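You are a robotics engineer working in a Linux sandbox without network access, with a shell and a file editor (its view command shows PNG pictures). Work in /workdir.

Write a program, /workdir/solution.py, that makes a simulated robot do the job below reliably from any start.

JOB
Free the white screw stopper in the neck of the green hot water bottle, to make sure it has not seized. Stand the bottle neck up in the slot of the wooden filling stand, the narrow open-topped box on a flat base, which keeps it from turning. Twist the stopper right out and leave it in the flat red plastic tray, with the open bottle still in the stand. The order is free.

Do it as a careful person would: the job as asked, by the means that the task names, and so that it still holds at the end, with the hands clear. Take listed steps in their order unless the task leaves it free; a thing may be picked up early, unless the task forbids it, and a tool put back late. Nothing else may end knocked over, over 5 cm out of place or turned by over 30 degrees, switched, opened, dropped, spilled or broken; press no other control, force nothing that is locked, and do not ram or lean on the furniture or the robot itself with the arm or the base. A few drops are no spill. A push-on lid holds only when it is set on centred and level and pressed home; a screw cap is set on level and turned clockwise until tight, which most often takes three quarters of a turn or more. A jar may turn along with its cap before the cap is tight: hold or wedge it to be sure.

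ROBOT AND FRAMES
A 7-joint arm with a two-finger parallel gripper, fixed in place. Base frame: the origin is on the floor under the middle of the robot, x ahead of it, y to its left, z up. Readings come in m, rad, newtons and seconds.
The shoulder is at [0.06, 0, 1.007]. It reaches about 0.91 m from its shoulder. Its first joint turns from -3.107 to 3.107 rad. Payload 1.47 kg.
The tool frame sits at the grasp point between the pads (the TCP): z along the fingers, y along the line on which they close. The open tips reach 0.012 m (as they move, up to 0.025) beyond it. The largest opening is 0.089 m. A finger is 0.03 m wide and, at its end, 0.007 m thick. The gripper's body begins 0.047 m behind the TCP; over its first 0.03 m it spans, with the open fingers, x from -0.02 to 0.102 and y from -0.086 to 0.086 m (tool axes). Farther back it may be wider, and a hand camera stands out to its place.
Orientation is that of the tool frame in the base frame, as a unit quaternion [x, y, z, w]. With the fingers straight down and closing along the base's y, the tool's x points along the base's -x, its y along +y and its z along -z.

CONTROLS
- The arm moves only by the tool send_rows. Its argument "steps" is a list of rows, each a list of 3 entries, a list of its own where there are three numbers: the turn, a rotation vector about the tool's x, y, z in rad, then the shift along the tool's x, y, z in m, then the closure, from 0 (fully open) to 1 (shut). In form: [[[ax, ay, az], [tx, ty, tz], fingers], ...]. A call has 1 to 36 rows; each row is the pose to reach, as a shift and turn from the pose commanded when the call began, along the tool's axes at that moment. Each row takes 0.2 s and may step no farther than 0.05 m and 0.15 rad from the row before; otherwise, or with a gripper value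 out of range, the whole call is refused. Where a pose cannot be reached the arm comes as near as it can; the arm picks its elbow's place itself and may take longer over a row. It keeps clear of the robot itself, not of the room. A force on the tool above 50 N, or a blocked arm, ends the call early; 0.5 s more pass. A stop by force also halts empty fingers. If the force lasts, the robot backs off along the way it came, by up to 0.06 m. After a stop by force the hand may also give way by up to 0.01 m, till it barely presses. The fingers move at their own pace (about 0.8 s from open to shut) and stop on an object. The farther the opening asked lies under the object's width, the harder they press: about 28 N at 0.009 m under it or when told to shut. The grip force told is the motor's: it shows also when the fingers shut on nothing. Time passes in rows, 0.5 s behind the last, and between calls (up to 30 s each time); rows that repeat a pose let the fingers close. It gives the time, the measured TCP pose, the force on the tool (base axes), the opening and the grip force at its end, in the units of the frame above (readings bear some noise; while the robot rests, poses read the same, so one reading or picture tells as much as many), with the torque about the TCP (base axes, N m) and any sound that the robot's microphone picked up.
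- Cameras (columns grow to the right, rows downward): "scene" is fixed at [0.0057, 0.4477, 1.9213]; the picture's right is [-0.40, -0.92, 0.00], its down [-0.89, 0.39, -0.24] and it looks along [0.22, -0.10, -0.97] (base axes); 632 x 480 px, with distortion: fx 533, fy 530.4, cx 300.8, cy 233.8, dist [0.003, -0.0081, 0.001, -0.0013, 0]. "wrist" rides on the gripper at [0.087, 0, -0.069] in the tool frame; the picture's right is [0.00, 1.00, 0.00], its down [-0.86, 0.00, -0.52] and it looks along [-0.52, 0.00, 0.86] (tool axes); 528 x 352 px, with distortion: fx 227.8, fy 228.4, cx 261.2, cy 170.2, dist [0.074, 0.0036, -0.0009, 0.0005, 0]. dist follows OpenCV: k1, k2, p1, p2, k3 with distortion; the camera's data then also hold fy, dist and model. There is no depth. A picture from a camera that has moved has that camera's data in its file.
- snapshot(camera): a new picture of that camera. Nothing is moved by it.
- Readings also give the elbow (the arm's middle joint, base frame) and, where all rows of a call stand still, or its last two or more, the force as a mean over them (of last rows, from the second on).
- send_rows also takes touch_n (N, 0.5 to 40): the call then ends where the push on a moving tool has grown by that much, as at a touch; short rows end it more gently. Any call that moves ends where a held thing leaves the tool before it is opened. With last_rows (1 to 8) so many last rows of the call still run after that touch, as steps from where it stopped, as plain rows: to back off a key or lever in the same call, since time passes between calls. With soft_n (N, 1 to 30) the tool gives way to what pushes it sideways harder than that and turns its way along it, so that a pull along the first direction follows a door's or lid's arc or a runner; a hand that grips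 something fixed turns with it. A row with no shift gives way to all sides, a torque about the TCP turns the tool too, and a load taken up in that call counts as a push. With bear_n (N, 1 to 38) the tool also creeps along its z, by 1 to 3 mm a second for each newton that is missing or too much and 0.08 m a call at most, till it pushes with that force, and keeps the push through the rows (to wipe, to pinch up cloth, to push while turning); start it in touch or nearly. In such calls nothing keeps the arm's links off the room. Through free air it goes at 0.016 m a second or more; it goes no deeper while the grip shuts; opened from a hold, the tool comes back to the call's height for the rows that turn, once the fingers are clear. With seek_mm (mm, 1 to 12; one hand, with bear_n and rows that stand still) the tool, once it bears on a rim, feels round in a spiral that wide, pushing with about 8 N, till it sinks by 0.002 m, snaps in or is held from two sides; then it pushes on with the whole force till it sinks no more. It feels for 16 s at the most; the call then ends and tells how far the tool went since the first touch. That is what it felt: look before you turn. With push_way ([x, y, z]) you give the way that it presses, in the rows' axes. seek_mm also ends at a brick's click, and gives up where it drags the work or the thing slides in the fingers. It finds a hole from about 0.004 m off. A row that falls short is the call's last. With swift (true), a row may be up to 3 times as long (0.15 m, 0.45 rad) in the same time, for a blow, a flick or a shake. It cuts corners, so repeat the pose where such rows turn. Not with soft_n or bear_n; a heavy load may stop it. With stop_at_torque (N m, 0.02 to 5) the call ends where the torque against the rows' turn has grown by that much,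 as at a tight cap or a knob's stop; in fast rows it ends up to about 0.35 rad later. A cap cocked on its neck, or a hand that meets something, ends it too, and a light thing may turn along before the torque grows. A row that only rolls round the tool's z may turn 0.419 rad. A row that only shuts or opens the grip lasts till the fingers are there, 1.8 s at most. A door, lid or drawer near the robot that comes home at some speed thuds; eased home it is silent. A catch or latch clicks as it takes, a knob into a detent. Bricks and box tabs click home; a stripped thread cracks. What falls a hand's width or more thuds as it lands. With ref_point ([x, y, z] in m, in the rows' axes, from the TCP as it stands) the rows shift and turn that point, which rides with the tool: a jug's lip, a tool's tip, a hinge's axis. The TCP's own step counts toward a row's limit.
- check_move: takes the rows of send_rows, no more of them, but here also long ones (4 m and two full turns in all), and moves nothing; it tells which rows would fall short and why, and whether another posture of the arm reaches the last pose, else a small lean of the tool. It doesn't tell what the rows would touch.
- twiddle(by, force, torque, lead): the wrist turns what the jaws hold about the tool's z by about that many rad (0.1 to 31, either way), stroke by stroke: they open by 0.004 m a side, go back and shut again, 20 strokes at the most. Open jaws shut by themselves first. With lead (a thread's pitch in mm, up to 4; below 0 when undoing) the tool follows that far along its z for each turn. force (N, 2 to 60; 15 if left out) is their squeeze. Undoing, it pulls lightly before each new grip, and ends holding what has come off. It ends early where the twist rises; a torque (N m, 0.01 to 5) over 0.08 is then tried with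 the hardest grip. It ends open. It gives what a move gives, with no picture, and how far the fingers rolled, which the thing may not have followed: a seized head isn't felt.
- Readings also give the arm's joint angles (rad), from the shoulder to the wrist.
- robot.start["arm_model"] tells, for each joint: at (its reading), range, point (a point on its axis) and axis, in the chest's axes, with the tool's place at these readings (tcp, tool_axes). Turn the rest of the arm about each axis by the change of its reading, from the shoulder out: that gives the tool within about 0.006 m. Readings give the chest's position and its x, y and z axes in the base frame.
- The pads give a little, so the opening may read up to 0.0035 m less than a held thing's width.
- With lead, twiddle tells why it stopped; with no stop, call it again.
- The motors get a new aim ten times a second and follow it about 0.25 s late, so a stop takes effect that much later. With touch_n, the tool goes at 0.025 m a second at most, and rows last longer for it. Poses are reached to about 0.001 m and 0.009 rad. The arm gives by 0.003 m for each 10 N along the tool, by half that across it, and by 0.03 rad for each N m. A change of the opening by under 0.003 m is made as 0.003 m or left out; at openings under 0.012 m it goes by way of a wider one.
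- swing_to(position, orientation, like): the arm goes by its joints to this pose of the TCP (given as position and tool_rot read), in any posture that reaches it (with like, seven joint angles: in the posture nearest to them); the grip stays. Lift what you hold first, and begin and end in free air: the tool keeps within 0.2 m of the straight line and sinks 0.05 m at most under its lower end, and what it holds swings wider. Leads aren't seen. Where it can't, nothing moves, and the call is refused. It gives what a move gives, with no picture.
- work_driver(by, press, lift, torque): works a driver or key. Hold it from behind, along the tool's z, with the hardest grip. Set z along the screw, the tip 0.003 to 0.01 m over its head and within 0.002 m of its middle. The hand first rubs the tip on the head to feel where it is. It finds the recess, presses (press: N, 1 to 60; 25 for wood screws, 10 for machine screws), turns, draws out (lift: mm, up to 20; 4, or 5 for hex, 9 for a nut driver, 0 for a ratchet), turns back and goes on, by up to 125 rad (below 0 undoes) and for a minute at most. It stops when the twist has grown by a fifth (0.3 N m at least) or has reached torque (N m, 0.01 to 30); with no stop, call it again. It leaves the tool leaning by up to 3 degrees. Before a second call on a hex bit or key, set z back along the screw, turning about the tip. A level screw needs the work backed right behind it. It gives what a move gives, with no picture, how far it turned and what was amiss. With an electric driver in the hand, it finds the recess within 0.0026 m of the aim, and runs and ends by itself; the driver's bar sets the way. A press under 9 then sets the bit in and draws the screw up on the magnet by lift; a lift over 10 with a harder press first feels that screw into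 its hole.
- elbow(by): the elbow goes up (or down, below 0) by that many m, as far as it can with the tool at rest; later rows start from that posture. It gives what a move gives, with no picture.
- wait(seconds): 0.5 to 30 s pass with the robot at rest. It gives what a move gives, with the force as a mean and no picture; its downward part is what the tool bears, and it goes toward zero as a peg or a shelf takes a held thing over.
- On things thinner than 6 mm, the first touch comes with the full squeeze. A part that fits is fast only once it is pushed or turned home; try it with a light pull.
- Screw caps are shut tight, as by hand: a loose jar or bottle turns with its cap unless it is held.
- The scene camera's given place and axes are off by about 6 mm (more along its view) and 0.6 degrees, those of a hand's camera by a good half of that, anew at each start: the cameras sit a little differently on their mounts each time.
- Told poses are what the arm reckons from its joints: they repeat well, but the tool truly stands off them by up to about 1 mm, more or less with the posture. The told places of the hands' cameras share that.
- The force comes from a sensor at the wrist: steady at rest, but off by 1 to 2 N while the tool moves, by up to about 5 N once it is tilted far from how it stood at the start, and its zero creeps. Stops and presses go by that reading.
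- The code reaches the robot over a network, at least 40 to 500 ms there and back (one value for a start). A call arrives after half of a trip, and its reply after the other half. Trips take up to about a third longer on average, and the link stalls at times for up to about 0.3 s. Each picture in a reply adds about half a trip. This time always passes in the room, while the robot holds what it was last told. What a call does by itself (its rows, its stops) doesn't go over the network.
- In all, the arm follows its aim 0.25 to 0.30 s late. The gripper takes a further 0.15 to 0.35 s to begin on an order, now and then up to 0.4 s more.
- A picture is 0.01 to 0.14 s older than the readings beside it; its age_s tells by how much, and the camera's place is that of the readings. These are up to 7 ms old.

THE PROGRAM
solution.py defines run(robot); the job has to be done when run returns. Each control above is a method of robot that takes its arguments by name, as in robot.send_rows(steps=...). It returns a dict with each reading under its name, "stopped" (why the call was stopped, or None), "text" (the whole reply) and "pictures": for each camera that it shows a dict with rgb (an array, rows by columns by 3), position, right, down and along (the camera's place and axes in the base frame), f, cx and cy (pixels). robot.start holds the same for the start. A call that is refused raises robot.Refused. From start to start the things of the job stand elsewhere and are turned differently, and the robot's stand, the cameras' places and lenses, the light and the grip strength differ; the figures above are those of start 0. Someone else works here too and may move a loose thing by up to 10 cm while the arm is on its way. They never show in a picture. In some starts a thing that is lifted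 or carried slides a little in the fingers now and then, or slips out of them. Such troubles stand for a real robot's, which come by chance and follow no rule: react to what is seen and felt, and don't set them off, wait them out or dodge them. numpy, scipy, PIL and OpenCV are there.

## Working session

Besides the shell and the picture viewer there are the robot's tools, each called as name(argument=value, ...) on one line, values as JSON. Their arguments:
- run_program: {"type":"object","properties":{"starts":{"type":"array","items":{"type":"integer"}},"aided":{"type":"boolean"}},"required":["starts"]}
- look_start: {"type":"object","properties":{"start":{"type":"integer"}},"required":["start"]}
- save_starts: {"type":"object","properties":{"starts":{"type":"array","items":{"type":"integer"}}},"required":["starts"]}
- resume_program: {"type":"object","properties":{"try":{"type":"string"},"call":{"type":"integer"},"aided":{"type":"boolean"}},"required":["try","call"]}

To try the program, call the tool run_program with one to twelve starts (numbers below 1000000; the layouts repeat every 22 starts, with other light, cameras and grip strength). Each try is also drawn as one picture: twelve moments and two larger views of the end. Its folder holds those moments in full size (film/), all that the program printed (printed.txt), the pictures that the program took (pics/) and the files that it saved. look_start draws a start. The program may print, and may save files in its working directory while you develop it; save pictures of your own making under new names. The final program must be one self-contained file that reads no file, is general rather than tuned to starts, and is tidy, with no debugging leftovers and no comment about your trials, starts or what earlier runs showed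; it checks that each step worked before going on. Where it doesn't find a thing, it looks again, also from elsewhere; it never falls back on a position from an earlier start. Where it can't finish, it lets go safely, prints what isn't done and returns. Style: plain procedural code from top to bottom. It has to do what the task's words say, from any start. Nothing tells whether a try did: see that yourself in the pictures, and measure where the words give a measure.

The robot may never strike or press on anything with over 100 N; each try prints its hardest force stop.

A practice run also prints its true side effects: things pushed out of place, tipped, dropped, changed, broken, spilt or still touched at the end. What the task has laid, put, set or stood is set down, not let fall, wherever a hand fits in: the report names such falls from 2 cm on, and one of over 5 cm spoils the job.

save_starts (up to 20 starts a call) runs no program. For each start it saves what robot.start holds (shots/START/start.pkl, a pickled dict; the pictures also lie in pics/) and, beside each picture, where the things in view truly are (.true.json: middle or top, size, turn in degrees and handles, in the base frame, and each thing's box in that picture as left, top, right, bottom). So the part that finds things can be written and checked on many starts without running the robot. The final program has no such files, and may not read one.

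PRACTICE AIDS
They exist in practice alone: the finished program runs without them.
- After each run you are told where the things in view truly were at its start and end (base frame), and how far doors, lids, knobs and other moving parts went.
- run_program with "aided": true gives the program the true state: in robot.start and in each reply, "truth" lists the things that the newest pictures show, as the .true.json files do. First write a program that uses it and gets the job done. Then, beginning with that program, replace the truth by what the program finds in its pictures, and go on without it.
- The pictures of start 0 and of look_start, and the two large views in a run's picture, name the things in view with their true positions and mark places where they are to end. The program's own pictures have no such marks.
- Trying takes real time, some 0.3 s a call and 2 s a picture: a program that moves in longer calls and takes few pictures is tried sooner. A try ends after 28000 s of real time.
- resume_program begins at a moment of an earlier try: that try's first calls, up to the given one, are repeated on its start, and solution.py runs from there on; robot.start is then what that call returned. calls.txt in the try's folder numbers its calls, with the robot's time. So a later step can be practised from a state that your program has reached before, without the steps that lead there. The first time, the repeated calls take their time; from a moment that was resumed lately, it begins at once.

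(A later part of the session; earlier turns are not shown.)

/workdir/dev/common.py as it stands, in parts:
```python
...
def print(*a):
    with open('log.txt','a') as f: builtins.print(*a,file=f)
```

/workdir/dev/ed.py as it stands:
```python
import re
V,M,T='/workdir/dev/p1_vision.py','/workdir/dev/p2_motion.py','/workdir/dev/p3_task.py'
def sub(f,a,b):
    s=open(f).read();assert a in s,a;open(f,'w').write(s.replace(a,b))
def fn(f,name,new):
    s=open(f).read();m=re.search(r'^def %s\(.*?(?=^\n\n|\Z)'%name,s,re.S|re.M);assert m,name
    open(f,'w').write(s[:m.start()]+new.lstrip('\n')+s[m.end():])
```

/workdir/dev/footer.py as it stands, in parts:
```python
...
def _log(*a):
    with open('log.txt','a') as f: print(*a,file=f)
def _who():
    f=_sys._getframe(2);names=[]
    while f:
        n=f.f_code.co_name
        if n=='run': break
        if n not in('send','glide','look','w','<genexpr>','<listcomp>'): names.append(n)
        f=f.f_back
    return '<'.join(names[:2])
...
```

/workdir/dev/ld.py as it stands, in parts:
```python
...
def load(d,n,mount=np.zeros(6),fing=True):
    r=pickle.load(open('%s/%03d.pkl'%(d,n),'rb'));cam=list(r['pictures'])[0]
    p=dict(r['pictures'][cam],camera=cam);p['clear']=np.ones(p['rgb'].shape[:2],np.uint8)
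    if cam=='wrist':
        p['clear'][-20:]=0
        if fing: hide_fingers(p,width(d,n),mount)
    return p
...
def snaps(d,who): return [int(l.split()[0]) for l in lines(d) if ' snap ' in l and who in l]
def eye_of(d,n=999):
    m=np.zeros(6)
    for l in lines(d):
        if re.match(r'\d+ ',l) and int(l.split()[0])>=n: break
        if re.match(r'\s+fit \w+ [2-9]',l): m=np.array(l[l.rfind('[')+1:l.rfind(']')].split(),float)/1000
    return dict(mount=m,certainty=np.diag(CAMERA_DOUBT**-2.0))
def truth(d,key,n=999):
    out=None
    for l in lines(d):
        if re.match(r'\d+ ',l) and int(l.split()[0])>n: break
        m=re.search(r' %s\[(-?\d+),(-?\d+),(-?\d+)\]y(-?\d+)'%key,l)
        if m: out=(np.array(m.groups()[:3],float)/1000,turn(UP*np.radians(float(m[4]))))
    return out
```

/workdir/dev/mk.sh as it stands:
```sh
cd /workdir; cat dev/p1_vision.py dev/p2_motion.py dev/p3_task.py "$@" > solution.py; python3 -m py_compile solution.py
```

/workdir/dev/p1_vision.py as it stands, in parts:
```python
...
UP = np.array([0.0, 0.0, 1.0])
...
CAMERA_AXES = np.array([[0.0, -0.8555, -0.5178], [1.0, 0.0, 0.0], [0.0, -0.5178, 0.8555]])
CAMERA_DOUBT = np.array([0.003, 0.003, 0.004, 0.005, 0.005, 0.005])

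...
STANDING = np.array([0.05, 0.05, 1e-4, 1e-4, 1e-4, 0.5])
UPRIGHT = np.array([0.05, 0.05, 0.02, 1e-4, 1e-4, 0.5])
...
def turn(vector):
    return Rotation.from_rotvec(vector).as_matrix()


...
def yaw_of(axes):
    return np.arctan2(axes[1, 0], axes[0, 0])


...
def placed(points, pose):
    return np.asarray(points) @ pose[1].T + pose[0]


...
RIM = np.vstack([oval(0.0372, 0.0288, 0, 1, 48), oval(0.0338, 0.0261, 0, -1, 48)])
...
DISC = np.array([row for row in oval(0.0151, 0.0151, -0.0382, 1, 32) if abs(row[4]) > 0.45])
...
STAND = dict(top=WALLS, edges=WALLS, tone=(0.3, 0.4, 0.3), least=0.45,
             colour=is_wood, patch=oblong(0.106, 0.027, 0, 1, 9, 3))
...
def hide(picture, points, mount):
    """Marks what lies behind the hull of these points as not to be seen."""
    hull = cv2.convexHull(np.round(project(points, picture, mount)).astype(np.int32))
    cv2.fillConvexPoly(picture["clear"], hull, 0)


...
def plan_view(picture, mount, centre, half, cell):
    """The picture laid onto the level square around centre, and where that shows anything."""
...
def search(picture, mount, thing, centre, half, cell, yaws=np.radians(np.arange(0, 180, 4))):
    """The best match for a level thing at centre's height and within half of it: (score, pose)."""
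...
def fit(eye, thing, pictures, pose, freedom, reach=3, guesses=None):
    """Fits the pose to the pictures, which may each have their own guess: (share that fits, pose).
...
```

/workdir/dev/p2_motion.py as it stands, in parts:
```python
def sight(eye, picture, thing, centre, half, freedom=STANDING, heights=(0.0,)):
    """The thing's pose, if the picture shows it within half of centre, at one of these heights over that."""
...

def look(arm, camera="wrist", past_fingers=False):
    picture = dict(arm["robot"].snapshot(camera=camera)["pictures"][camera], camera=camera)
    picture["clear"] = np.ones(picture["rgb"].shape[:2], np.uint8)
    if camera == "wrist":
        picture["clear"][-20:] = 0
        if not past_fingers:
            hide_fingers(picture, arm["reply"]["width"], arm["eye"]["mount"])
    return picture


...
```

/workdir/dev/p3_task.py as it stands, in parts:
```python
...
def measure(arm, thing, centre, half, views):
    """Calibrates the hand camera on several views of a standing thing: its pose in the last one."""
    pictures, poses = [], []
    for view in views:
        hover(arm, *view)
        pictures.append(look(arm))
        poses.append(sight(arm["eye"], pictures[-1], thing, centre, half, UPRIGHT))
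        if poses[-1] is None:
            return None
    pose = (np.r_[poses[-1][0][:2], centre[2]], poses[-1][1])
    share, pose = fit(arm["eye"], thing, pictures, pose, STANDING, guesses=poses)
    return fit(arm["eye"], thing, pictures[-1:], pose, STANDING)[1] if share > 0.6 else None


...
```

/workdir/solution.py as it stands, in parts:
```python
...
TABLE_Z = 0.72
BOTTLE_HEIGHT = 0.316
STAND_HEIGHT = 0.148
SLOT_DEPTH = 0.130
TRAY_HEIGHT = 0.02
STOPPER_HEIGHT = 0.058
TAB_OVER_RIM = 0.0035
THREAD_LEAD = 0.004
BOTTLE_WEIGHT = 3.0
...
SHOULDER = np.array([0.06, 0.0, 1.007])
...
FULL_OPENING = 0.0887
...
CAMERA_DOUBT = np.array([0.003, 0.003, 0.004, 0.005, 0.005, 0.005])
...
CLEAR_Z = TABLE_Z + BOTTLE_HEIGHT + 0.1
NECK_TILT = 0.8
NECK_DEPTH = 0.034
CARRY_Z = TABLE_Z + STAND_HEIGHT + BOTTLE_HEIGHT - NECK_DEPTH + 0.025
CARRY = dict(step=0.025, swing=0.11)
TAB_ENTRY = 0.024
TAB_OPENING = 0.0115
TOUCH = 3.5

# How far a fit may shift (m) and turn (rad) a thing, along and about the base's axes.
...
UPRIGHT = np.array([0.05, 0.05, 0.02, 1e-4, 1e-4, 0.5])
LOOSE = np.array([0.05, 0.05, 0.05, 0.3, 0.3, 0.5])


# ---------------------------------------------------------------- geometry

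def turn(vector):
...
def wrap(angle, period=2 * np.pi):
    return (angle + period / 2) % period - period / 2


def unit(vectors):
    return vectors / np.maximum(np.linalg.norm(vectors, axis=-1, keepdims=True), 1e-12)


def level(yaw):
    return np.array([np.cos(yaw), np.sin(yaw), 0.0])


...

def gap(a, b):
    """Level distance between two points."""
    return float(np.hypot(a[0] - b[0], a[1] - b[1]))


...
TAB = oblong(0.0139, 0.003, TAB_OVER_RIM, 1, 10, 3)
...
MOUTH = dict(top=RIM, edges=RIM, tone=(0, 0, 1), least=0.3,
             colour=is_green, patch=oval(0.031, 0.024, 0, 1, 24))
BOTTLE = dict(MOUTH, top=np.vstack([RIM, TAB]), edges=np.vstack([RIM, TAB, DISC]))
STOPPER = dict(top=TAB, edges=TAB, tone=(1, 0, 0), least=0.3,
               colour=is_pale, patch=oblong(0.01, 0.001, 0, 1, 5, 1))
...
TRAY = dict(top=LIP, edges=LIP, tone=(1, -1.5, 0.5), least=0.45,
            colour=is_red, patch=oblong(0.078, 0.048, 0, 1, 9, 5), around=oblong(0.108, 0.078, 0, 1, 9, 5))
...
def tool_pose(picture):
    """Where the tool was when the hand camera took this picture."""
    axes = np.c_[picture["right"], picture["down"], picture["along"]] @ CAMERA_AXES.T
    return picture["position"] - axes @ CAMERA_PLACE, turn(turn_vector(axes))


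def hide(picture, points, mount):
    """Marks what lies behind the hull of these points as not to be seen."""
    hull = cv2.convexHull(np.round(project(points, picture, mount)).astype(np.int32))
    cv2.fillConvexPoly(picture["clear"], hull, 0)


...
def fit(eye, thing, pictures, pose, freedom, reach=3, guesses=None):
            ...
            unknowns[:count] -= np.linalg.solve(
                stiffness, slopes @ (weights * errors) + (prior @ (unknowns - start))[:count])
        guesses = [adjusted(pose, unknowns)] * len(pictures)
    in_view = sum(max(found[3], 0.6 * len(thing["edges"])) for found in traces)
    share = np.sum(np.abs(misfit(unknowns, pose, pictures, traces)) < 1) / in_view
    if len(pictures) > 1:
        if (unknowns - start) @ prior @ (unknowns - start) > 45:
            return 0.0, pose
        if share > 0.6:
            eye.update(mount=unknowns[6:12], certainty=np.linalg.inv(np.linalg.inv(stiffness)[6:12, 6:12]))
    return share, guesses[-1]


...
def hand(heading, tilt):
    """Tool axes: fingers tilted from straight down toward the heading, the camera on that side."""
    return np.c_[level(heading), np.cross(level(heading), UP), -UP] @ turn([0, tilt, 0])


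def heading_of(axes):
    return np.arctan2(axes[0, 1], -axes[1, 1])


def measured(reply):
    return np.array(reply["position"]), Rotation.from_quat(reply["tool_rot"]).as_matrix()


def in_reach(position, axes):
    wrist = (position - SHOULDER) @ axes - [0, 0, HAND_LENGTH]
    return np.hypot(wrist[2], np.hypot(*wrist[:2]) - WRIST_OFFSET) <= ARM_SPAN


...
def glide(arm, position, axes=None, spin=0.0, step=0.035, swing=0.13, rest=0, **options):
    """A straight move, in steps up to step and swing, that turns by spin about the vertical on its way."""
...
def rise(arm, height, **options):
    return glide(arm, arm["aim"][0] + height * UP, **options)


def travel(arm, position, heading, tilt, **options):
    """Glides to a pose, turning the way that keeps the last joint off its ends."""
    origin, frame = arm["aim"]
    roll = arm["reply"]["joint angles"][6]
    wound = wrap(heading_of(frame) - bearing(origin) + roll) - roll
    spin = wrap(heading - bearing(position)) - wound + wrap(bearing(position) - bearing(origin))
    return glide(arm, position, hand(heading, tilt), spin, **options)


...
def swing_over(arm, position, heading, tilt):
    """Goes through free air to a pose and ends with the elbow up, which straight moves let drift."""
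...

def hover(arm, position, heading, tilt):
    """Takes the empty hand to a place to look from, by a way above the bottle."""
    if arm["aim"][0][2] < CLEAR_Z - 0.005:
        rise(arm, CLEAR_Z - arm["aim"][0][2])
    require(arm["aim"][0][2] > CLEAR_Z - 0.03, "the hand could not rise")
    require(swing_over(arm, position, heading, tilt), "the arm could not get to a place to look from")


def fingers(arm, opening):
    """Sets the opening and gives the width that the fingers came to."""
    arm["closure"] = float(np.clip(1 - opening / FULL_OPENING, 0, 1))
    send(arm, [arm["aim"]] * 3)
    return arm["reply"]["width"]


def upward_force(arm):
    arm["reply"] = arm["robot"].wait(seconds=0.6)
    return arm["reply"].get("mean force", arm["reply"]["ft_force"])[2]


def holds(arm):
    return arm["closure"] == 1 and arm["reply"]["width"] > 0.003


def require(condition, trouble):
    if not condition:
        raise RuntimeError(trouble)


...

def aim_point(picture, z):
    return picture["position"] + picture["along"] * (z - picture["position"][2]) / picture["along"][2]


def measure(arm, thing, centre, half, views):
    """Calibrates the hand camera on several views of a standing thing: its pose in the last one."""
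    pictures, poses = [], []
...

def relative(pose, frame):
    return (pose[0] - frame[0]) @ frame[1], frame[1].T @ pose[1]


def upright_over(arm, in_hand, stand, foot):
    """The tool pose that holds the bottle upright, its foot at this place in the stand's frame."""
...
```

View /tmp/m.png

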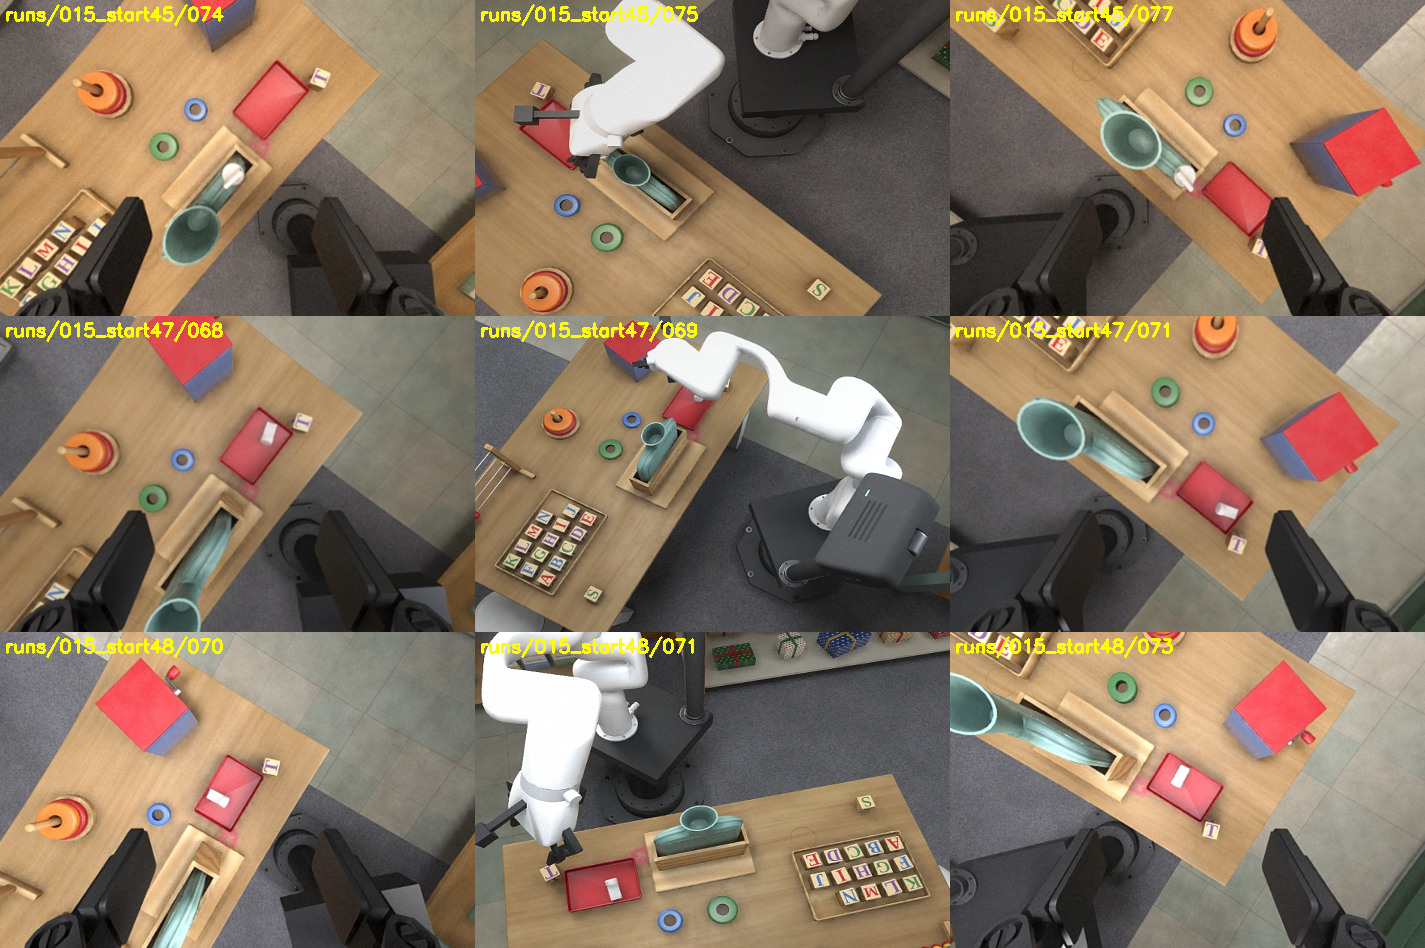

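```bash
cd /workdir && cat > /tmp/e.py <<'E'
import sys; sys.path.insert(0,'dev')
from ed import *
sub(V,'[0.003, 0.003, 0.004, 0.005','[0.003, 0.003, 0.005, 0.005')
sub(T,'thing, centre, half, UPRIGHT))','thing, centre, half, UPRIGHT, (-0.012, 0.0, 0.012)))')
sub(M,'''def look(arm''','''def white_spot(eye, pictures, centre, half, heights=(0.0,)):
    """The clearest white spot of the stopper's size that all pictures show: (contrast, pose)."""
    cell = 0.003
    best = (0, None)
    for z in heights:
        layers = []
        for picture in pictures:
            rgb, shown = plan_view(picture, eye["mount"], centre + z * UP, half, cell)
            white = np.maximum(2 * rgb.min(axis=2) - rgb.max(axis=2), 0)
            layers.append(cv2.morphologyEx(white, cv2.MORPH_TOPHAT, np.ones((17, 17))) * shown)
        narrow = np.min(layers, axis=0)
        _, contrast, _, peak = cv2.minMaxLoc(cv2.GaussianBlur(narrow, (0, 0), 3))
        if contrast > best[0]:
            cells = np.argwhere(narrow.T > contrast / 2)
            cells = cells[np.linalg.norm(cells - peak, axis=1) < 15]
            length = np.linalg.svd(cells - cells.mean(axis=0))[2][0]
            middle = centre + np.r_[(cells.mean(axis=0) - len(narrow) // 2) * cell, z]
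            best = (contrast, (middle, turn(UP * np.arctan2(length[1], length[0]))))
    return best


def look(arm''')
E
python3 /tmp/e.py; sh dev/mk.sh; cat >> dev/ld.py <<'E'
def calib(d):
    St=truth(d,'St');eye=eye_of(d,0);c=np.r_[St[0][:2],0.868]
    pics=[load(d,n) for n in snaps(d,'measure<find_stand')[-2:]]
    poses=[sight(eye,p,STAND,c,0.03,UPRIGHT) for p in pics]
    fit(eye,STAND,pics,(np.r_[poses[-1][0][:2],0.868],poses[-1][1]),STANDING,guesses=poses)
    return eye
E
cat > /tmp/t.py <<'E'
import sys,time; sys.path.insert(0,'dev')
from ld import *
for s in (45,47,48,49):
    d='runs/015_start%d'%s;eye=calib(d)
    ns=snaps(d,'wrist _survey');pics=[load(d,n,eye['mount']) for n in ns]
    c=np.r_[(truth(d,'St')[0][:2]+truth(d,'T')[0][:2])/2,0.74];t=time.time()
    q,p=white_spot(eye,pics,c,0.35,np.arange(0,0.3,0.008))
    print(s,round(q),p[0]*1000,round(np.degrees(yaw_of(p[1]))),truth(d,'S')[0]*1000,round(time.time()-t,1))
for d in sorted(glob.glob('runs/014_*')+glob.glob('runs/010_*')):
    eye=calib(d);T=truth(d,'T');St=truth(d,'St');o=[]
    ns=snaps(d,'set_in_tray');p=load(d,ns[-1],eye['mount']);p0=load(d,ns[0],eye['mount'])
    c=np.r_[T[0][:2],0.74]
    o+=['in %d'%white_spot(eye,[p],c,0.06)[0],'empty %d'%white_spot(eye,[p0],c,0.06)[0],'block %d'%white_spot(eye,[p],c+[0.043,-0.122,0.02],0.06)[0]]
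    for n in snaps(d,'measure<unscrew'):
        p=load(d,n,eye['mount']);B=truth(d,'B',n);m=(np.r_[B[0][:2],1.054],B[1])
        hide(p,placed(np.vstack([RIM[:,:3],DISC[:,:3]]),m),eye['mount'])
        s,g=search(p,eye['mount'],STAND,np.r_[St[0][:2],0.868],0.12,0.0015);q,g=fit(eye,STAND,[p],g,STANDING)
        o.append('| %.2f %.2f %s'%(s,q,(g[0]-St[0])[:2]*1000))
    print(d[-2:],*o)
E
python3 /tmp/t.py
```

```text
45 143 [455.1 367.1 996. ] -49 [ 462.  356. 1017.] 0.6
47 177 [602.7 243.6 740. ] -23 [605. 243. 735.] 0.5
48 212 [499.2 313.2 740. ] 48 [500. 316. 735.] 0.5
49 94 [449.9 278.5 956. ] 109 [ 399.  328. 1033.] 0.5
12 in 151 empty 46 block 56 | 0.23 0.48 [3.6 5.8] | 0.24 0.36 [14.7 73.1]
13 in 122 empty 52 block 37 | 0.23 0.65 [4.9 8.5] | 0.26 0.62 [20.9 22.7]
14 in 141 empty 55 block 42 | 0.22 0.45 [-77.1 -18.2] | 0.25 0.38 [64.  23.8]
15 in 179 empty 52 block 70 | 0.29 0.32 [-62.7 -32.9] | 0.27 0.37 [-42.7 -48.5]
16 in 147 empty 59 block 49 | 0.25 0.52 [6.2 7.3] | 0.26 0.52 [15.6 76.6]
17 in 161 empty 62 block 54 | 0.26 0.68 [7.8 8.4] | 0.26 0.65 [7.6 8.1]
18 in 158 empty 29 block 85 | 0.28 0.44 [-50.8 -42.2] | 0.24 0.66 [ -8.7 -35.7]
19 in 106 empty 37 block 31 | 0.25 0.40 [5.5 6.3] | 0.24 0.44 [5.4 5.3]
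22 in 160 empty 60 block 67 | 0.30 0.47 [13.9 27.2] | 0.24 0.57 [-21.6 -23.6]
23 in 135 empty 66 block 50 | 0.25 0.61 [7.3 8.2] | 0.25 0.53 [17.  74.5]
24 in 124 empty 52 block 29 | 0.24 0.48 [ 4.8 10.5] | 0.27 0.16 [ 66.2 -24.7]
25 in 134 empty 41 block 44 | 0.26 0.56 [13.2 31.2] | 0.27 0.51 [23.2 24.2]
26 in 138 empty 30 block 62 | 0.25 0.41 [-91.1   0.4] | 0.24 0.59 [5.7 7.6]
27 in 123 empty 60 block 49 | 0.25 0.64 [6.8 6.1] | 0.26 0.57 [8.1 6.7]
28 in 104 empty 38 block 35 | 0.25 0.40 [5.7 5.5] | 0.27 0.56 [20.3 18.2]
29 in 120 empty 59 block 40 | 0.23 0.54 [-56.1 -34.4] | 0.24 0.35 [ 44.8 101.5]
30 in 107 empty 46 block 43 | 0.24 0.43 [7.  5.6] | 0.26 0.45 [20.3 73. ]
31 in 103 empty 36 block 24 | 0.25 0.38 [-101.5  -62.8] | 0.24 0.53 [ 76.7 -35.4]
32 in 155 empty 54 block 51 | 0.23 0.56 [4.4 5.9] | 0.26 0.60 [4.3 4.1]
33 in 106 empty 40 block 43 | 0.24 0.26 [-77.8 -18.8] | 0.28 0.62 [4.8 2.5]
34 in 102 empty 32 block 44 | 0.20 0.21 [-132.2   35. ] | 0.22 0.43 [4.4 5.1]
35 in 157 empty 48 block 60 | 0.30 0.53 [22.7 21.6] | 0.26 0.56 [6.1 4.6]
36 in 93 empty 28 block 36 | 0.24 0.74 [4.4 4.1] | 0.24 0.61 [4.5 6.1]
37 in 147 empty 56 block 55 | 0.24 0.50 [8.4 8.5] | 0.24 0.58 [8.2 6.4]
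```

```bash
cd /workdir && cp dev/p3_task.py dev/p3_old.py && cat > dev/p3_task.py <<'E'


# ---------------------------------------------------------------- finding things

def survey_pose(arm, swing=0.0):
    """A view of the table from high up and near the robot: (position, heading, tilt)."""
    toward = arm["workplace"] + swing
    return SHOULDER + 0.36 * level(toward) + 0.26 * UP, toward, 0.7


def places(arm, thing, z, last=None):
    """Yields poses that the thing may have: as it was last seen, then what wider views show at height z."""
    if last is not None:
        yield at_height(last[0], z), last[1]
    for swing in (None, 0.0, -0.6, 0.6, -1.2):
        if swing is not None:
            hover(arm, *survey_pose(arm, swing))
        for camera in ("scene",) if swing is None else ("wrist", "scene"):
            picture = look(arm, camera)
            half = min(0.65, 1.3 * (picture["position"][2] - z))
            pose = sight(arm["eye"], picture, thing, aim_point(picture, z), half)
            if pose is not None:
                yield pose


def measure(arm, thing, centre, half, views):
    """Calibrates the hand camera on several views of a standing thing: its pose in the last one, or None."""
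    pictures, poses = [], []
    for view in views:
        hover(arm, *view)
        pictures.append(look(arm))
        poses.append(sight(arm["eye"], pictures[-1], thing, centre, half, UPRIGHT, (0.0, -0.01, 0.01)))
        if poses[-1] is None:
            return None
    pose = (at_height(poses[-1][0], centre[2]), poses[-1][1])
    share, pose = fit(arm["eye"], thing, pictures, pose, STANDING, guesses=poses)
    return fit(arm["eye"], thing, pictures[-1:], pose, STANDING)[1] if share > GOOD_FIT else None


def slot_heading(stand):
    """The direction of the slot, taken toward the robot's left."""
    return nearest(yaw_of(stand[1]), bearing(stand[0]) + np.pi / 2)


def find_stand(arm):
    for rough in places(arm, STAND, STAND_Z):
        along = slot_heading(rough)
        above = at_height(rough[0], CLEAR_Z) - 0.04 * level(along)
        stand = measure(arm, STAND, rough[0], 0.12, [(above, along - np.pi, 0.3), (above, along, NECK_TILT)])
        if stand is not None:
            return stand
    raise RuntimeError("the filling stand was not found")


def neck_heading(bottle):
    """The heading from which to take the neck: across its narrow side if that is in reach."""
    for quarter in (0, np.pi / 2):
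        heading = nearest(yaw_of(bottle[1]) + quarter, bearing(bottle[0]))
        if in_reach(bottle[0] + 0.04 * UP, hand(heading, NECK_TILT)):
            return heading
    raise RuntimeError("the bottle stands out of reach")


def find_bottle(arm, last):
    """The pose of the standing bottle, seen from above with the hand ready to take it."""
    for rough in places(arm, BOTTLE, TABLE_Z + BOTTLE_HEIGHT, last):
        heading = neck_heading(rough)
        hover(arm, at_height(rough[0], CLEAR_Z) - 0.03 * level(heading), heading, NECK_TILT)
        bottle = sight(arm["eye"], look(arm), BOTTLE, rough[0], 0.12, UPRIGHT, (0.0, 0.009, 0.018))
        if bottle is not None:
            return bottle
    raise RuntimeError("no standing bottle was found")


def find_neck(arm, last, heading):
    """Looks down into the seated bottle: the pose of its mouth, and that of the stopper's tab or None."""
    for rough in places(arm, MOUTH, SEATED_Z, last):
        for quarter in (0, np.pi / 2):
            hover(arm, at_height(rough[0], CLEAR_Z), heading + quarter, 0.0)
            picture = look(arm)
            mouth = sight(arm["eye"], picture, MOUTH, rough[0], 0.04)
            if mouth is not None:
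                score, tab = search(picture, arm["eye"]["mount"], STOPPER, mouth[0] + 0.005 * UP, 0.012, 0.0005,
                                    np.radians(np.arange(0, 180, 2)))
                if score > STOPPER["least"]:
                    return mouth, tab
        if mouth is not None:
            return mouth, None
    raise RuntimeError("the bottle is no longer seen in the stand")


def find_tray(arm):
    tray = next(places(arm, TRAY, TRAY_Z), None)
    require(tray, "the red tray was not found")
    return tray


# ---------------------------------------------------------------- the bottle into the stand

def neck_grip(bottle, heading, above=0.0):
    """(position, heading, tilt) for the grip on the neck, squared to the bottle near this heading."""
    heading = nearest(yaw_of(bottle[1]), heading, np.pi / 2)
    return bottle[0] + (above - NECK_DEPTH) * UP - 0.002 * level(heading), heading, NECK_TILT


def take_neck(arm, bottle):
    """Comes down round the neck, looking again on the way, and closes. True if the bottle is held."""
    heading = heading_of(arm["aim"][1])
    if not travel(arm, *neck_grip(bottle, heading, 0.075)):
        return False
    bottle = sight(arm["eye"], look(arm), BOTTLE, bottle[0], 0.006, UPRIGHT)
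    if bottle is None or gap(bottle[0], arm["aim"][0]) > 0.01:
        return False
    if not travel(arm, *neck_grip(bottle, heading), step=0.01, rest=1, touch_n=TOUCH):
        return False
    bottle = sight(arm["eye"], look(arm, past_fingers=True), BOTTLE, bottle[0], 0.012, UPRIGHT)
    if bottle is None or not travel(arm, *neck_grip(bottle, heading)):
        return False
    arm["held"] = relative(bottle, arm["aim"])
    return take(arm, 0.04, 0.08)


def held_bottle(arm, stand):
    """Notes how the bottle now sits in the hand. Gives its foot and axes in the stand's frame, or None."""
    if not holds(arm):
        return None
    picture = look(arm, past_fingers=True)
    tool = tool_pose(picture)
    centre, axes = placed(arm["held"][0], tool), tool[1] @ arm["held"][1]
    fits = [fit(arm["eye"], BOTTLE, [picture], (centre, axes), LOOSE, 5)]
    if fits[0][0] < 0.88:
        yaws = yaw_of(axes) + np.radians(np.arange(-12, 13, 4))
        matches = [search(picture, arm["eye"]["mount"], BOTTLE, centre + z * UP, 0.035, 0.0007, yaws)
                   for z in np.linspace(-0.016, 0.016, 9)]
        fits += [fit(arm["eye"], BOTTLE, [picture], guess, LOOSE, 8) for _, guess in ranked(matches)[:2]]
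    share, pose = ranked(fits)[0]
    if share < GOOD_FIT:
        return None
    arm["held"] = relative(pose, tool)
    return relative((placed(-BOTTLE_HEIGHT * UP, pose), pose[1]), stand)


def hold_upright(arm, stand, foot):
    """Holds the bottle upright and along the slot, with its foot at this place in the stand's frame."""
    mouth, in_hand = arm["held"]
    axes = turn(UP * nearest(yaw_of(stand[1]), yaw_of(arm["aim"][1] @ in_hand))) @ in_hand.T
    glide(arm, placed(foot, stand) + BOTTLE_HEIGHT * UP - axes @ mouth, axes, rest=1, touch_n=2 * TOUCH, **CARRY)


def recheck_stand(arm, stand):
    """Looks past the held bottle, from beside the stand; a stand that was moved is seen from both ends."""
    sightings = []
    for distance in (0.27, -0.27, 0.37, -0.37):
        beside = at_height(stand[0], CARRY_Z) + distance * level(slot_heading(stand))
        if not travel(arm, beside, slot_heading(stand) - np.pi / 2, NECK_TILT, rest=1, **CARRY) or not holds(arm):
            break
        picture = look(arm)
        hide(picture, placed(placed(1.05 * RIM[:, :3], arm["held"]), tool_pose(picture)), arm["eye"]["mount"])
        seen = sight(arm["eye"], picture, STAND, stand[0], 0.12)
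        if seen is None:
            continue
        turned = abs(wrap(yaw_of(seen[1]) - yaw_of(stand[1]), np.pi))
        if not sightings and gap(seen[0], stand[0]) < 0.01 and turned < 0.04:
            break
        sightings.append(seen[0])
        stand = (np.mean(sightings, axis=0), seen[1])
        if len(sightings) == 2:
            break
    return stand


def line_up(arm, stand, offset):
    """Brings the held bottle's foot just over this place in the slot. False if the bottle is lost from view."""
    for tolerance in (0.0, 0.0015, 0.002, 0.003, 0.005):
        bottle = held_bottle(arm, stand)
        if bottle is None:
            return False
        foot, axes = bottle
        if gap(foot, offset) < tolerance and np.abs([axes[1, 0], axes[0, 2], axes[1, 2]]).max() < 0.02:
            break
        hold_upright(arm, stand, [*offset, 0.012])
    return True


def sink(arm, stand, offset):
    """Lowers the lined-up bottle by feel. True if it comes to rest on the slot's floor."""
    height = 0.012
    for _ in range(4):
        touched = not rise(arm, -height - SLOT_DEPTH - 0.01, step=0.01, touch_n=TOUCH)
        bottle = held_bottle(arm, stand)
        if not touched or bottle is None or bottle[0][2] > -0.02:
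            return False
        if bottle[0][2] < 0.008 - SLOT_DEPTH:
            return True
        height = bottle[0][2] + 0.003
        hold_upright(arm, stand, [*offset, height])
    return False


def set_in_slot(arm, stand):
    """Carries the bottle over the slot and feels for the way in. True once it stands there."""
    twist = heading_of(arm["aim"][1]) - yaw_of(arm["aim"][1] @ arm["held"][1])
    heading = nearest(yaw_of(stand[1]) + twist, bearing(stand[0]) + np.pi / 4)
    travel(arm, at_height(stand[0], CARRY_Z), heading, NECK_TILT, rest=1, **CARRY)
    for offset in ((0, 0), (0, 0.004), (0, -0.004), (0.006, 0), (-0.006, 0)):
        if not line_up(arm, stand, offset):
            break
        if sink(arm, stand, offset):
            return True
        rise_to(arm, CARRY_Z, **CARRY)
    return False


def carry_bottle(arm, stand):
    """Takes the held bottle into the slot and lets go there. Gives the stand's pose, as last seen."""
    for _ in range(3):
        if rise_to(arm, CARRY_Z, **CARRY) and holds(arm):
            stand = recheck_stand(arm, stand)
        if not holds(arm) or (arm["aim"][0][2] > CARRY_Z - 0.01 and set_in_slot(arm, stand)):
            fingers(arm, FULL_OPENING)
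            return stand
    raise RuntimeError("the bottle would not go into the slot")


def stand_bottle(arm, stand):
    """Handles the bottle until it is seen standing free in the slot. Gives its pose there."""
    bottle = None
    for _ in range(8):
        bottle = find_bottle(arm, bottle)
        if gap(bottle[0], stand[0]) < 0.025 and abs(bottle[0][2] - SEATED_Z) < 0.008:
            return bottle
        if take_neck(arm, bottle):
            stand = carry_bottle(arm, stand)
            bottle = (arm["aim"][0], turn(UP * yaw_of(arm["aim"][1] @ arm["held"][1])))
    raise RuntimeError("the bottle could not be brought into the slot")


# ---------------------------------------------------------------- the stopper into the tray

def wound_heading(tab):
    """The heading along the tab that leaves the wrist the longest anticlockwise stroke."""
    return nearest(yaw_of(tab[1]), bearing(tab[0]) - 1.2)


def take_tab(arm, mouth, tab):
    """Straddles the tab, slides down it into the narrowing funnel and closes. True if it is held."""
    if not travel(arm, tab[0] + 0.036 * UP, wound_heading(tab), 0.0):
        return False
    if not rise(arm, -0.02, step=0.01, touch_n=TOUCH):
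        return False
    fingers(arm, TAB_OPENING)
    glide(arm, mouth[0] - 0.001 * UP, step=0.01, touch_n=TOUCH)
    return take(arm, 0.003, 0.01)


def unscrew(arm, mouth):
    """Turns the stopper, stroke by stroke, until it lifts out. Gives the pose of the bottle's mouth.

    The hand then holds the stopper, unless that was no longer in the neck.
    """
    heading = wound_heading(mouth)
    for _ in range(10):
        fingers(arm, TAB_ENTRY)
        mouth, tab = find_neck(arm, mouth, heading)
        if tab is None:
            return mouth
        unloaded = upward_force(arm)
        if take_tab(arm, mouth, tab):
            stroke = arm["reply"]["joint angles"][6] - STROKE_END
            rise(arm, THREAD_LEAD * stroke / (2 * np.pi), spin=stroke, swing=0.145, stop_at_torque=1.5)
            # While the thread still holds, a small lift takes up the bottle's weight.
            rise(arm, 0.006, step=0.004)
            if upward_force(arm) < unloaded - BOTTLE_WEIGHT / 2:
                rise(arm, -0.006, step=0.004, touch_n=2 * TOUCH)
            elif rise_to(arm, CLEAR_Z, step=0.015) and holds(arm):
                return mouth
            fingers(arm, TAB_OPENING)
        heading = wound_heading(arm["aim"])
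        rise_to(arm, CLEAR_Z, step=0.02)
    raise RuntimeError("the stopper did not come out")


def pick_up_stopper(arm, mouth, tray):
    """Looks for a stopper that fell between the bottle and the tray, and takes it from above."""
    middle = at_height(mouth[0] + tray[0], 2 * TRAY_Z) / 2
    away = direction(mouth[0], tray[0])
    for centre in (middle, tray[0], at_height(mouth[0], TRAY_Z)):
        pictures = []
        for side in (1, -1):
            above = at_height(centre, CLEAR_Z + 0.04) + side * 0.08 * level(away + np.pi / 2)
            hover(arm, above, away, 0.5)
            fingers(arm, FULL_OPENING)
            pictures.append(look(arm))
        spot = white_spot(arm["eye"], pictures, centre, 0.35, np.arange(0, 0.3, 0.008))
        if spot is None:
            continue
        on_bottle = spot[0][2] > STAND_Z + 0.06
        heading = nearest(away if on_bottle else yaw_of(spot[1]), direction(mouth[0], spot[0]))
        fingers(arm, 0.05)
        hover(arm, at_height(spot[0], CLEAR_Z), heading, 0.0)
        if not glide(arm, spot[0] + (0.03 if on_bottle else 0.005) * UP, step=0.01, touch_n=TOUCH):
            rise(arm, 0.005)
        if take(arm, 0.003, 0.034) and rise(arm, 0.08) and holds(arm):
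            return
    raise RuntimeError("the stopper was lost and could not be picked up again")


def set_in_tray(arm, mouth, tray):
    """Sets the held stopper down in the middle of the tray: (the tray's pose, whether it is seen there)."""
    for rough in places(arm, TRAY, TRAY_Z, tray):
        rise_to(arm, CLEAR_Z)
        seen = rough
        for height in (0.38, 0.18):
            if not holds(arm):
                return rough, False
            travel(arm, seen[0] + height * UP, direction(mouth[0], seen[0]), 0.0, swing=0.145, rest=1)
            seen = sight(arm["eye"], look(arm), TRAY, seen[0], 0.13)
            if seen is None:
                break
        if seen is None or not glide(arm, seen[0] + 0.09 * UP, rest=1) or not holds(arm):
            continue
        if rise(arm, -0.09, step=0.004, touch_n=TOUCH) or arm["aim"][0][2] > TRAY_Z + 0.07 or not holds(arm):
            continue
        fingers(arm, arm["reply"]["width"] + 0.025)
        rise_to(arm, TRAY_Z + 0.18, step=0.02, rest=2)
        picture = look(arm)
        seen = sight(arm["eye"], picture, TRAY, seen[0], 0.13) or seen
        spot = white_spot(arm["eye"], [picture], seen[0], 0.07)
        return seen, spot is not None and (np.abs(relative(spot, seen)[0][:2]) < (0.075, 0.045)).all()
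    raise RuntimeError("the stopper could not be set down in the tray")


def move_stopper(arm, bottle, tray):
    """Handles the stopper until it is seen in the tray. Gives the pose of the bottle's mouth."""
    above, heading = at_height(bottle[0], CLEAR_Z), wound_heading(bottle)
    views = [(above, heading + np.pi, 0.0), (above, heading, 0.0)]
    mouth = measure(arm, MOUTH, at_height(bottle[0], SEATED_Z), 0.03, views) or bottle
    for _ in range(4):
        mouth = unscrew(arm, mouth)
        if not holds(arm):
            pick_up_stopper(arm, mouth, tray)
        tray, arrived = set_in_tray(arm, mouth, tray)
        if arrived:
            return mouth
    raise RuntimeError("the stopper was not seen to arrive in the tray")


# ---------------------------------------------------------------- the job

def withdraw(arm):
    """Puts back what the hand may still hold where it was taken from, and takes the hand away."""
    if holds(arm):
        (position, axes), opening = arm["taken"]
        rise_to(arm, CARRY_Z, **CARRY)
        travel(arm, at_height(position, CARRY_Z), heading_of(axes), np.arccos(min(-axes[2, 2], 1)), **CARRY)
        glide(arm, position - 0.03 * UP, step=0.01, touch_n=TOUCH)
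        fingers(arm, opening)
    hover(arm, *survey_pose(arm))


def run(robot):
    arm = dict(robot=robot, reply=robot.start, aim=measured(robot.start), closure=0.0, held=None, taken=None,
               workplace=bearing(aim_point(robot.start["pictures"]["scene"], TABLE_Z)),
               eye=dict(mount=np.zeros(6), certainty=np.diag(CAMERA_DOUBT ** -2.0)))
    left = ["standing the bottle in the slot", "twisting the stopper out and leaving it in the tray",
            "seeing that the open bottle is still in the stand"]
    try:
        tray = find_tray(arm)
        bottle = stand_bottle(arm, find_stand(arm))
        left.pop(0)
        mouth = move_stopper(arm, bottle, tray)
        left.pop(0)
        require(find_neck(arm, mouth, wound_heading(mouth))[1] is None, "the neck does not look open")
        print("Done: the open bottle stands in the slot and the stopper is in the tray.")
    except (RuntimeError, robot.Refused) as trouble:
        print(f"Stopped, as {trouble}. Not done: {'; '.join(left)}.")
    try:
        withdraw(arm)
    except (RuntimeError, robot.Refused) as trouble:
        print(f"The hand is not clear, as {trouble}.")
E
cat > /tmp/e.py <<'E'
import sys; sys.path.insert(0,'dev')
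from ed import *
sub(V,'''STAND_HEIGHT = 0.148
SLOT_DEPTH = 0.130
TRAY_HEIGHT = 0.02
STOPPER_HEIGHT = 0.058
''','''SLOT_DEPTH = 0.130
STAND_Z = TABLE_Z + 0.148
SEATED_Z = STAND_Z - SLOT_DEPTH + BOTTLE_HEIGHT
TRAY_Z = TABLE_Z + 0.02
''')
sub(V,'CARRY_Z = TABLE_Z + STAND_HEIGHT + BOTTLE','CARRY_Z = STAND_Z + BOTTLE')
sub(V,'TOUCH = 3.5\n','STROKE_END = -2.5\nTOUCH = 3.5\n')
sub(V,'''LOOSE = np.array([0.05, 0.05, 0.05, 0.3, 0.3, 0.5])
''','''LOOSE = np.array([0.05, 0.05, 0.05, 0.3, 0.3, 0.5])
# The share of an outline that has to fit, and the grey levels by which a white spot has to stand out.
GOOD_FIT = 0.6
WHITE_CONTRAST = 70
''')
sub(V,'''def unit(''','''def nearest(angle, wanted, period=np.pi):
    """Of the angles that differ from this one by whole periods, the nearest to the wanted one."""
    return wanted + wrap(angle - wanted, period)


def unit(''')
fn(V,'bearing','''
def direction(a, b):
    return np.arctan2(b[1] - a[1], b[0] - a[0])


def bearing(point):
    return direction(SHOULDER, point)


def at_height(point, z):
    return np.array([point[0], point[1], z])
''')
sub(V,'''def gap(''','''def relative(pose, frame):
    return (pose[0] - frame[0]) @ frame[1], frame[1].T @ pose[1]


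def gap(''')
sub(V,'''def hide(picture''','''def aim_point(picture, z):
    """Where the camera's line of sight meets the level z."""
    return picture["position"] + picture["along"] * (z - picture["position"][2]) / picture["along"][2]


def hide(picture''')
sub(V,'if share > 0.6:','if share > GOOD_FIT:')
sub(V,'STOPPER = dict(top=TAB, edges=TAB, tone=(1, 0, 0), least=0.3,','STOPPER = dict(top=TAB, tone=(1, 0, 0), least=0.45,')
fn(M,'sight','''
def ranked(findings):
    """(score, pose) pairs, the best first."""
    return sorted(findings, key=lambda found: -found[0])


def sight(eye, picture, thing, centre, half, freedom=STANDING, heights=(0.0,)):
    """The thing's pose, if the picture shows it within half of centre, near one of these heights over that."""
    if picture["camera"] == "scene":
        eye = dict(eye, mount=np.zeros(6))
    cell = max((picture["position"][2] - centre[2]) / picture["f"], half / 250)
    matches = [search(picture, eye["mount"], thing, centre + z * UP, half, cell) for z in heights]
    fits = ranked(fit(eye, thing, [picture], guess, freedom) for score, guess in matches if score > thing["least"])
    return fits[0][1] if fits and fits[0][0] > GOOD_FIT else None
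''')
sub(M,'''    """The clearest white spot of the stopper's size that all pictures show: (contrast, pose)."""
    cell = 0.003
    best = (0, None)''','''    """The pose of the clearest white spot of the stopper's size that all pictures show, or None."""
    cell = 0.003
    best = (WHITE_CONTRAST, None)''')
sub(M,'''length[1], length[0]))))
    return best
''','''length[1], length[0]))))
    return best[1]
''')
sub(M,'''def travel(''','''def rise_to(arm, z, **options):
    """Goes straight up to the level z, unless the hand is that high already."""
    return arm["aim"][0][2] > z - 0.005 or glide(arm, at_height(arm["aim"][0], z), **options)


def travel(''')
fn(M,'hover','''
def hover(arm, position, heading, tilt):
    """Takes the hand to a place to look from, by a way above the bottle."""
    rise_to(arm, CLEAR_Z, step=0.025)
    require(arm["aim"][0][2] > CLEAR_Z - 0.03, "the hand could not rise")
    require(swing_over(arm, position, heading, tilt), "the arm could not get to a place to look from")
''')
sub(M,'''def upward_force(''','''def take(arm, thinnest, thickest):
    """Shuts the fingers and notes where. They open again unless they stop at a width in this range."""
    arm["taken"] = (arm["aim"], arm["reply"]["width"])
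    if not thinnest < fingers(arm, 0) < thickest:
        fingers(arm, arm["taken"][1])
    return holds(arm)


def upward_force(''')
E
python3 /tmp/e.py; cat >> dev/footer.py <<'E'
_ws=white_spot
def white_spot(*a):
    p=_ws(*a);_log('    spot',p and (p[0]*1000,round(np.degrees(yaw_of(p[1])))));return p
E
sed -i "s/if n not in('send','glide','look','w',/if n not in('send','glide','look','w','swing_over',/" dev/footer.py; sh dev/mk.sh dev/footer.py; python3 -m pyflakes solution.py 2>&1 | head
```

```text
python3.13: No module named pyflakes
```

run_program(starts=[44], aided=true)

```text
start 44: the program ran to its end; ended at 144 s after 75 calls; force stops 0; side effects: none; picture: runs/016_start44/film.png
truly, at the start (base frame, m): hot water bottle middle [0.082, 0.564, 0.878], turned -88.0 degrees; filling stand slot top [0.368, 0.368, 0.738], turned -45.0 degrees; hot water bottle stopper middle [0.082, 0.564, 1.011], turned -88.0 degrees; finished plaques tray middle [0.574, 0.212, 0.73], turned -45.0 degrees
truly, at the end (base frame, m): hot water bottle middle [0.364, 0.364, 0.896], turned -45.0 degrees; hot water bottle stopper middle [0.574, 0.211, 0.753], turned 144.0 degrees; finished plaques tray middle [0.574, 0.212, 0.73], turned -45.0 degrees
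truly, parts that move: pop-up box lid turns from 0 (shut) to 100 (open) degrees: 0.2 at the start, 0.2 to 0.2 on the way, 0.2 at the end; pop-up box crank turns from 0 (shut) to 360 (open) degrees: 0.5 at the start, 0.5 to 0.5 on the way, 0.5 at the end
Done: the open bottle stands in the slot and the stopper is in the tray.
```

```bash
cd /workdir && cat > dev/w.sh <<'E'
# very compact log: dir from to
awk -v a=$2 -v b=$3 '/^[0-9]+ /{n=$1} n>=a&&n<=b' $1/log.txt | sed -E 's/ (T|St)\[[^ ]*//g; s/lean \[-?0.0, -?0.0\]//; s/  +/ /g; s/\[ /[/g; s/stopped in row [0-9]+: the force on the tool changed b/TOUCH/; s/ j3,7 / j /; s/([0-9]{3})\.[0-9]?/\1/g; s/ t [0-9.]+ / /; s/ F \[[^]]*\]//' | awk '/^ /{printf "%s;",$0;next}{printf "\n%s",$0}' | sed -E 's/ search ([A-Z]{3})[A-Z]* ([0-9.]+) [^;]*;/ s\1\2/g' | cut -c1-${4:-200}; echo
E
sh dev/w.sh runs/016_start44 19 80 170 | grep -v "take_tab\|fingers\|upward"
```

```text
19 travel<set_in_slot [366 366 1175] w 0.0536 j -1.59 -1.564 B[364,370,1052]y-45t0 S[364,369,1185]y-45t0
20 snap wrist held_bottle<line_up B[364,370,1052]y-45t0 S[364,369,1185]y-45t0 fit BOTTLE 1 0.95 [363 368 1209] yaw 135 lean [-0.07, -0.23] ;
21 hold_upright<line_up [367 364 1161] w 0.0536 j -1.59 -1.599 B[365,367,1039]y-45t0 S[365,366,1172]y-45t0
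22 snap wrist held_bottle<line_up B[365,367,1039]y-45t0 S[365,366,1172]y-45t0 fit BOTTLE 1 0.95 [364 365 1196 ] yaw 135 lean [-0.06, -0.23] ;
23 rise<sink [367 364 1018] w 0.0536 j -1.681 -1.792 TOUCH B[366,367,896]y-45t0 S[365,366,1029]y-45t0
24 snap wrist held_bottle<sink B[366,367,896]y-45t0 S[365,366,1029]y-45t0 fit BOTTLE 1 0.95 [364 365 1052] yaw 135 lean [-0.17, -0.12] ;
26 rise_to<hover [367 364 1136] w 0.0889 j -1.574 -1.634 B[366,367,896]y-45t0 S[366,367,1029]y-45t0
27 hover<find_bottle [389 342 1135] w 0.0889 j -0.003 -1.913 B[366,367,896]y-45t0 S[366,367,1029]y-45t0
28 snap wrist find_bottle<stand_bottle B[366,367,896]y-45t0 S[366,367,1029]y-45t0 sBOT0.44 sBOT0.57 sBOT0.85 fit BOTTLE 1 0.95 [364 366 1053 ] yaw 135 ; fit BOTTLE 1 1.00
29 hover<measure [364 366 1135] w 0.0889 j 0.19 -1.478 B[366,367,896]y-45t0 S[366,367,1029]y-45t0
30 snap wrist measure<move_stopper B[366,367,896]y-45t0 S[366,367,1029]y-45t0 sMOU0.68 sMOU0.41 sMOU0.33 fit MOUTH 1 0.77 [365 366 1052] yaw 134 ; fit MOUTH 1 0.64 [370 3
31 hover<measure [365 366 1136 ] w 0.0889 j 0.194 1.667 B[366,367,896]y-45t0 S[366,367,1029]y-45t0
32 snap wrist measure<move_stopper B[366,367,896]y-45t0 S[366,367,1029]y-45t0 sMOU0.75 sMOU0.51 sMOU0.29 fit MOUTH 1 0.83 [364 366 1052] yaw 134 ; fit MOUTH 1 0.85 [364 3
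34 hover<find_neck [365 366 1135] w 0.0245 j 0.194 1.665 B[366,367,896]y-45t0 S[366,367,1029]y-45t0
35 snap wrist find_neck<unscrew B[366,367,896]y-45t0 S[366,367,1029]y-45t0 sMOU0.69 fit MOUTH 1 0.89 [364 366 1054 ] yaw 135 ; sSTO0.92
42 rise<unscrew [364 366 1055] w 0.0059 j 0.225 -2.494 B[364,366,896]y-44t0 S[364,366,1032]y-167t0
43 rise<unscrew [364 365 1060 ] w 0.0059 j 0.225 -2.492 B[364,365,901]y-44t0 S[363,366,1036]y-167t0
45 rise<unscrew [365 366 1056 ] w 0.0059 j 0.225 -2.494 B[364,365,896]y-44t0 S[364,366,1032]y-167t0
47 rise_to<unscrew [364 366 1136 ] w 0.0119 j 0.234 -2.487 B[364,365,896]y-44t0 S[364,365,1032]y-167t0
49 hover<find_neck [365 366 1135] w 0.0241 j 0.227 0.648 B[364,365,896]y-44t0 S[364,365,1032]y-167t0
50 snap wrist find_neck<unscrew B[364,365,896]y-44t0 S[364,365,1032]y-167t0 sMOU0.74 fit MOUTH 1 0.96 [363 363 1054 ] yaw 136 ; sSTO0.91
57 rise<unscrew [363 364 1054] w 0.0059 j 0.232 -2.494 B[363,364,896]y-45t0 S[362,364,1033]y13t0
58 rise<unscrew [363 364 1060] w 0.0059 j 0.234 -2.492 B[364,364,896]y-45t0 S[362,364,1040]y13t1
60 rise_to<unscrew [363 363 1135] w 0.0059 j 0.241 -2.487 B[364,364,896]y-45t0 S[361,363,1114]y13t1
61 travel<set_in_tray [568 216 1120] w 0.0059 j -0.187 0.986 B[364,364,896]y-45t0 S[570,216,1100]y145t0
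62 snap wrist set_in_tray<move_stopper B[364,364,896]y-45t0 S[570,216,1100]y145t0 sTRA0.82 fit TRAY 1 1.00 [573 211 740 ] yaw 135 ;
63 travel<set_in_tray [572 211 920 ] w 0.0059 j -0.168 0.976 B[364,364,896]y-45t0 S[573,210,899]y144t0
64 snap wrist set_in_tray<move_stopper B[364,364,896]y-45t0 S[573,210,899]y144t0 sTRA0.62 fit TRAY 1 1.00 [572 210 740 ] yaw 135 ;
65 set_in_tray<move_stopper [572 211 830 ] w 0.0059 j -0.15 0.958 B[364,364,896]y-45t0 S[573,211,809]y144t0
66 rise<set_in_tray [573 211 773] w 0.0059 j -0.134 0.944 TOUCH B[364,364,896]y-45t0 S[574,211,753]y144t0
68 rise_to<set_in_tray [573 211 920] w 0.0308 j -0.154 0.979 B[364,364,896]y-45t0 S[574,211,753]y144t0
69 snap wrist set_in_tray<move_stopper B[364,364,896]y-45t0 S[574,211,753]y144t0 sTRA0.82 fit TRAY 1 1.00 [572 211 739] yaw 135 ; spot (array([569, 211, 739]), -35);
70 rise_to<hover [574 211 1135] w 0.0308 j -0.148 0.988 B[364,364,896]y-45t0 S[574,211,753]y144t0
71 hover<find_neck [362 364 1136] w 0.0308 j 0.056 1.639 B[364,364,896]y-45t0 S[574,211,753]y144t0
72 snap wrist find_neck B[364,364,896]y-45t0 S[574,211,753]y144t0 sMOU0.74 fit MOUTH 1 0.90 [362 363 1053] yaw 135 ; sSTO0.15
73 hover<find_neck [363 363 1135] w 0.0308 j 0.089 0.068 B[364,364,896]y-45t0 S[574,211,753]y144t0
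74 snap wrist find_neck B[364,364,896]y-45t0 S[574,211,753]y144t0 sMOU0.86 fit MOUTH 1 1.00 [362 363 1054 ] yaw 135 ; sSTO0.07
75 hover<withdraw [182 338 1266] w 0.0308 j 0.016 -0.019 B[364,364,896]y-45t0 S[574,211,753]y144t0
```

```bash
cd /workdir && python3 - <<'E'
import pickle,glob,re,numpy as np
for n in (13,18,20,24):
    r=pickle.load(open('runs/016_start44/%03d.pkl'%n,'rb'));print(n,r['joint angles'],r['elbow'])
o=[]
for d in sorted(glob.glob('runs/01[045]_*')):
    J=[];E=[]
    for f in glob.glob(d+'/*.pkl'):
        r=pickle.load(open(f,'rb'));J.append(r['joint angles']);E.append(r['elbow'][2])
    J=np.array(J);o.append('%s j1 %.1f..%.1f j3 %.1f..%.1f ez %.2f'%(d[-2:],J[:,0].min(),J[:,0].max(),J[:,2].min(),J[:,2].max(),min(E)))
print(' | '.join(o))
E
```

```text
Traceback (most recent call last):
  File "<stdin>", line 3, in <module>
KeyError: 'joint angles'
```

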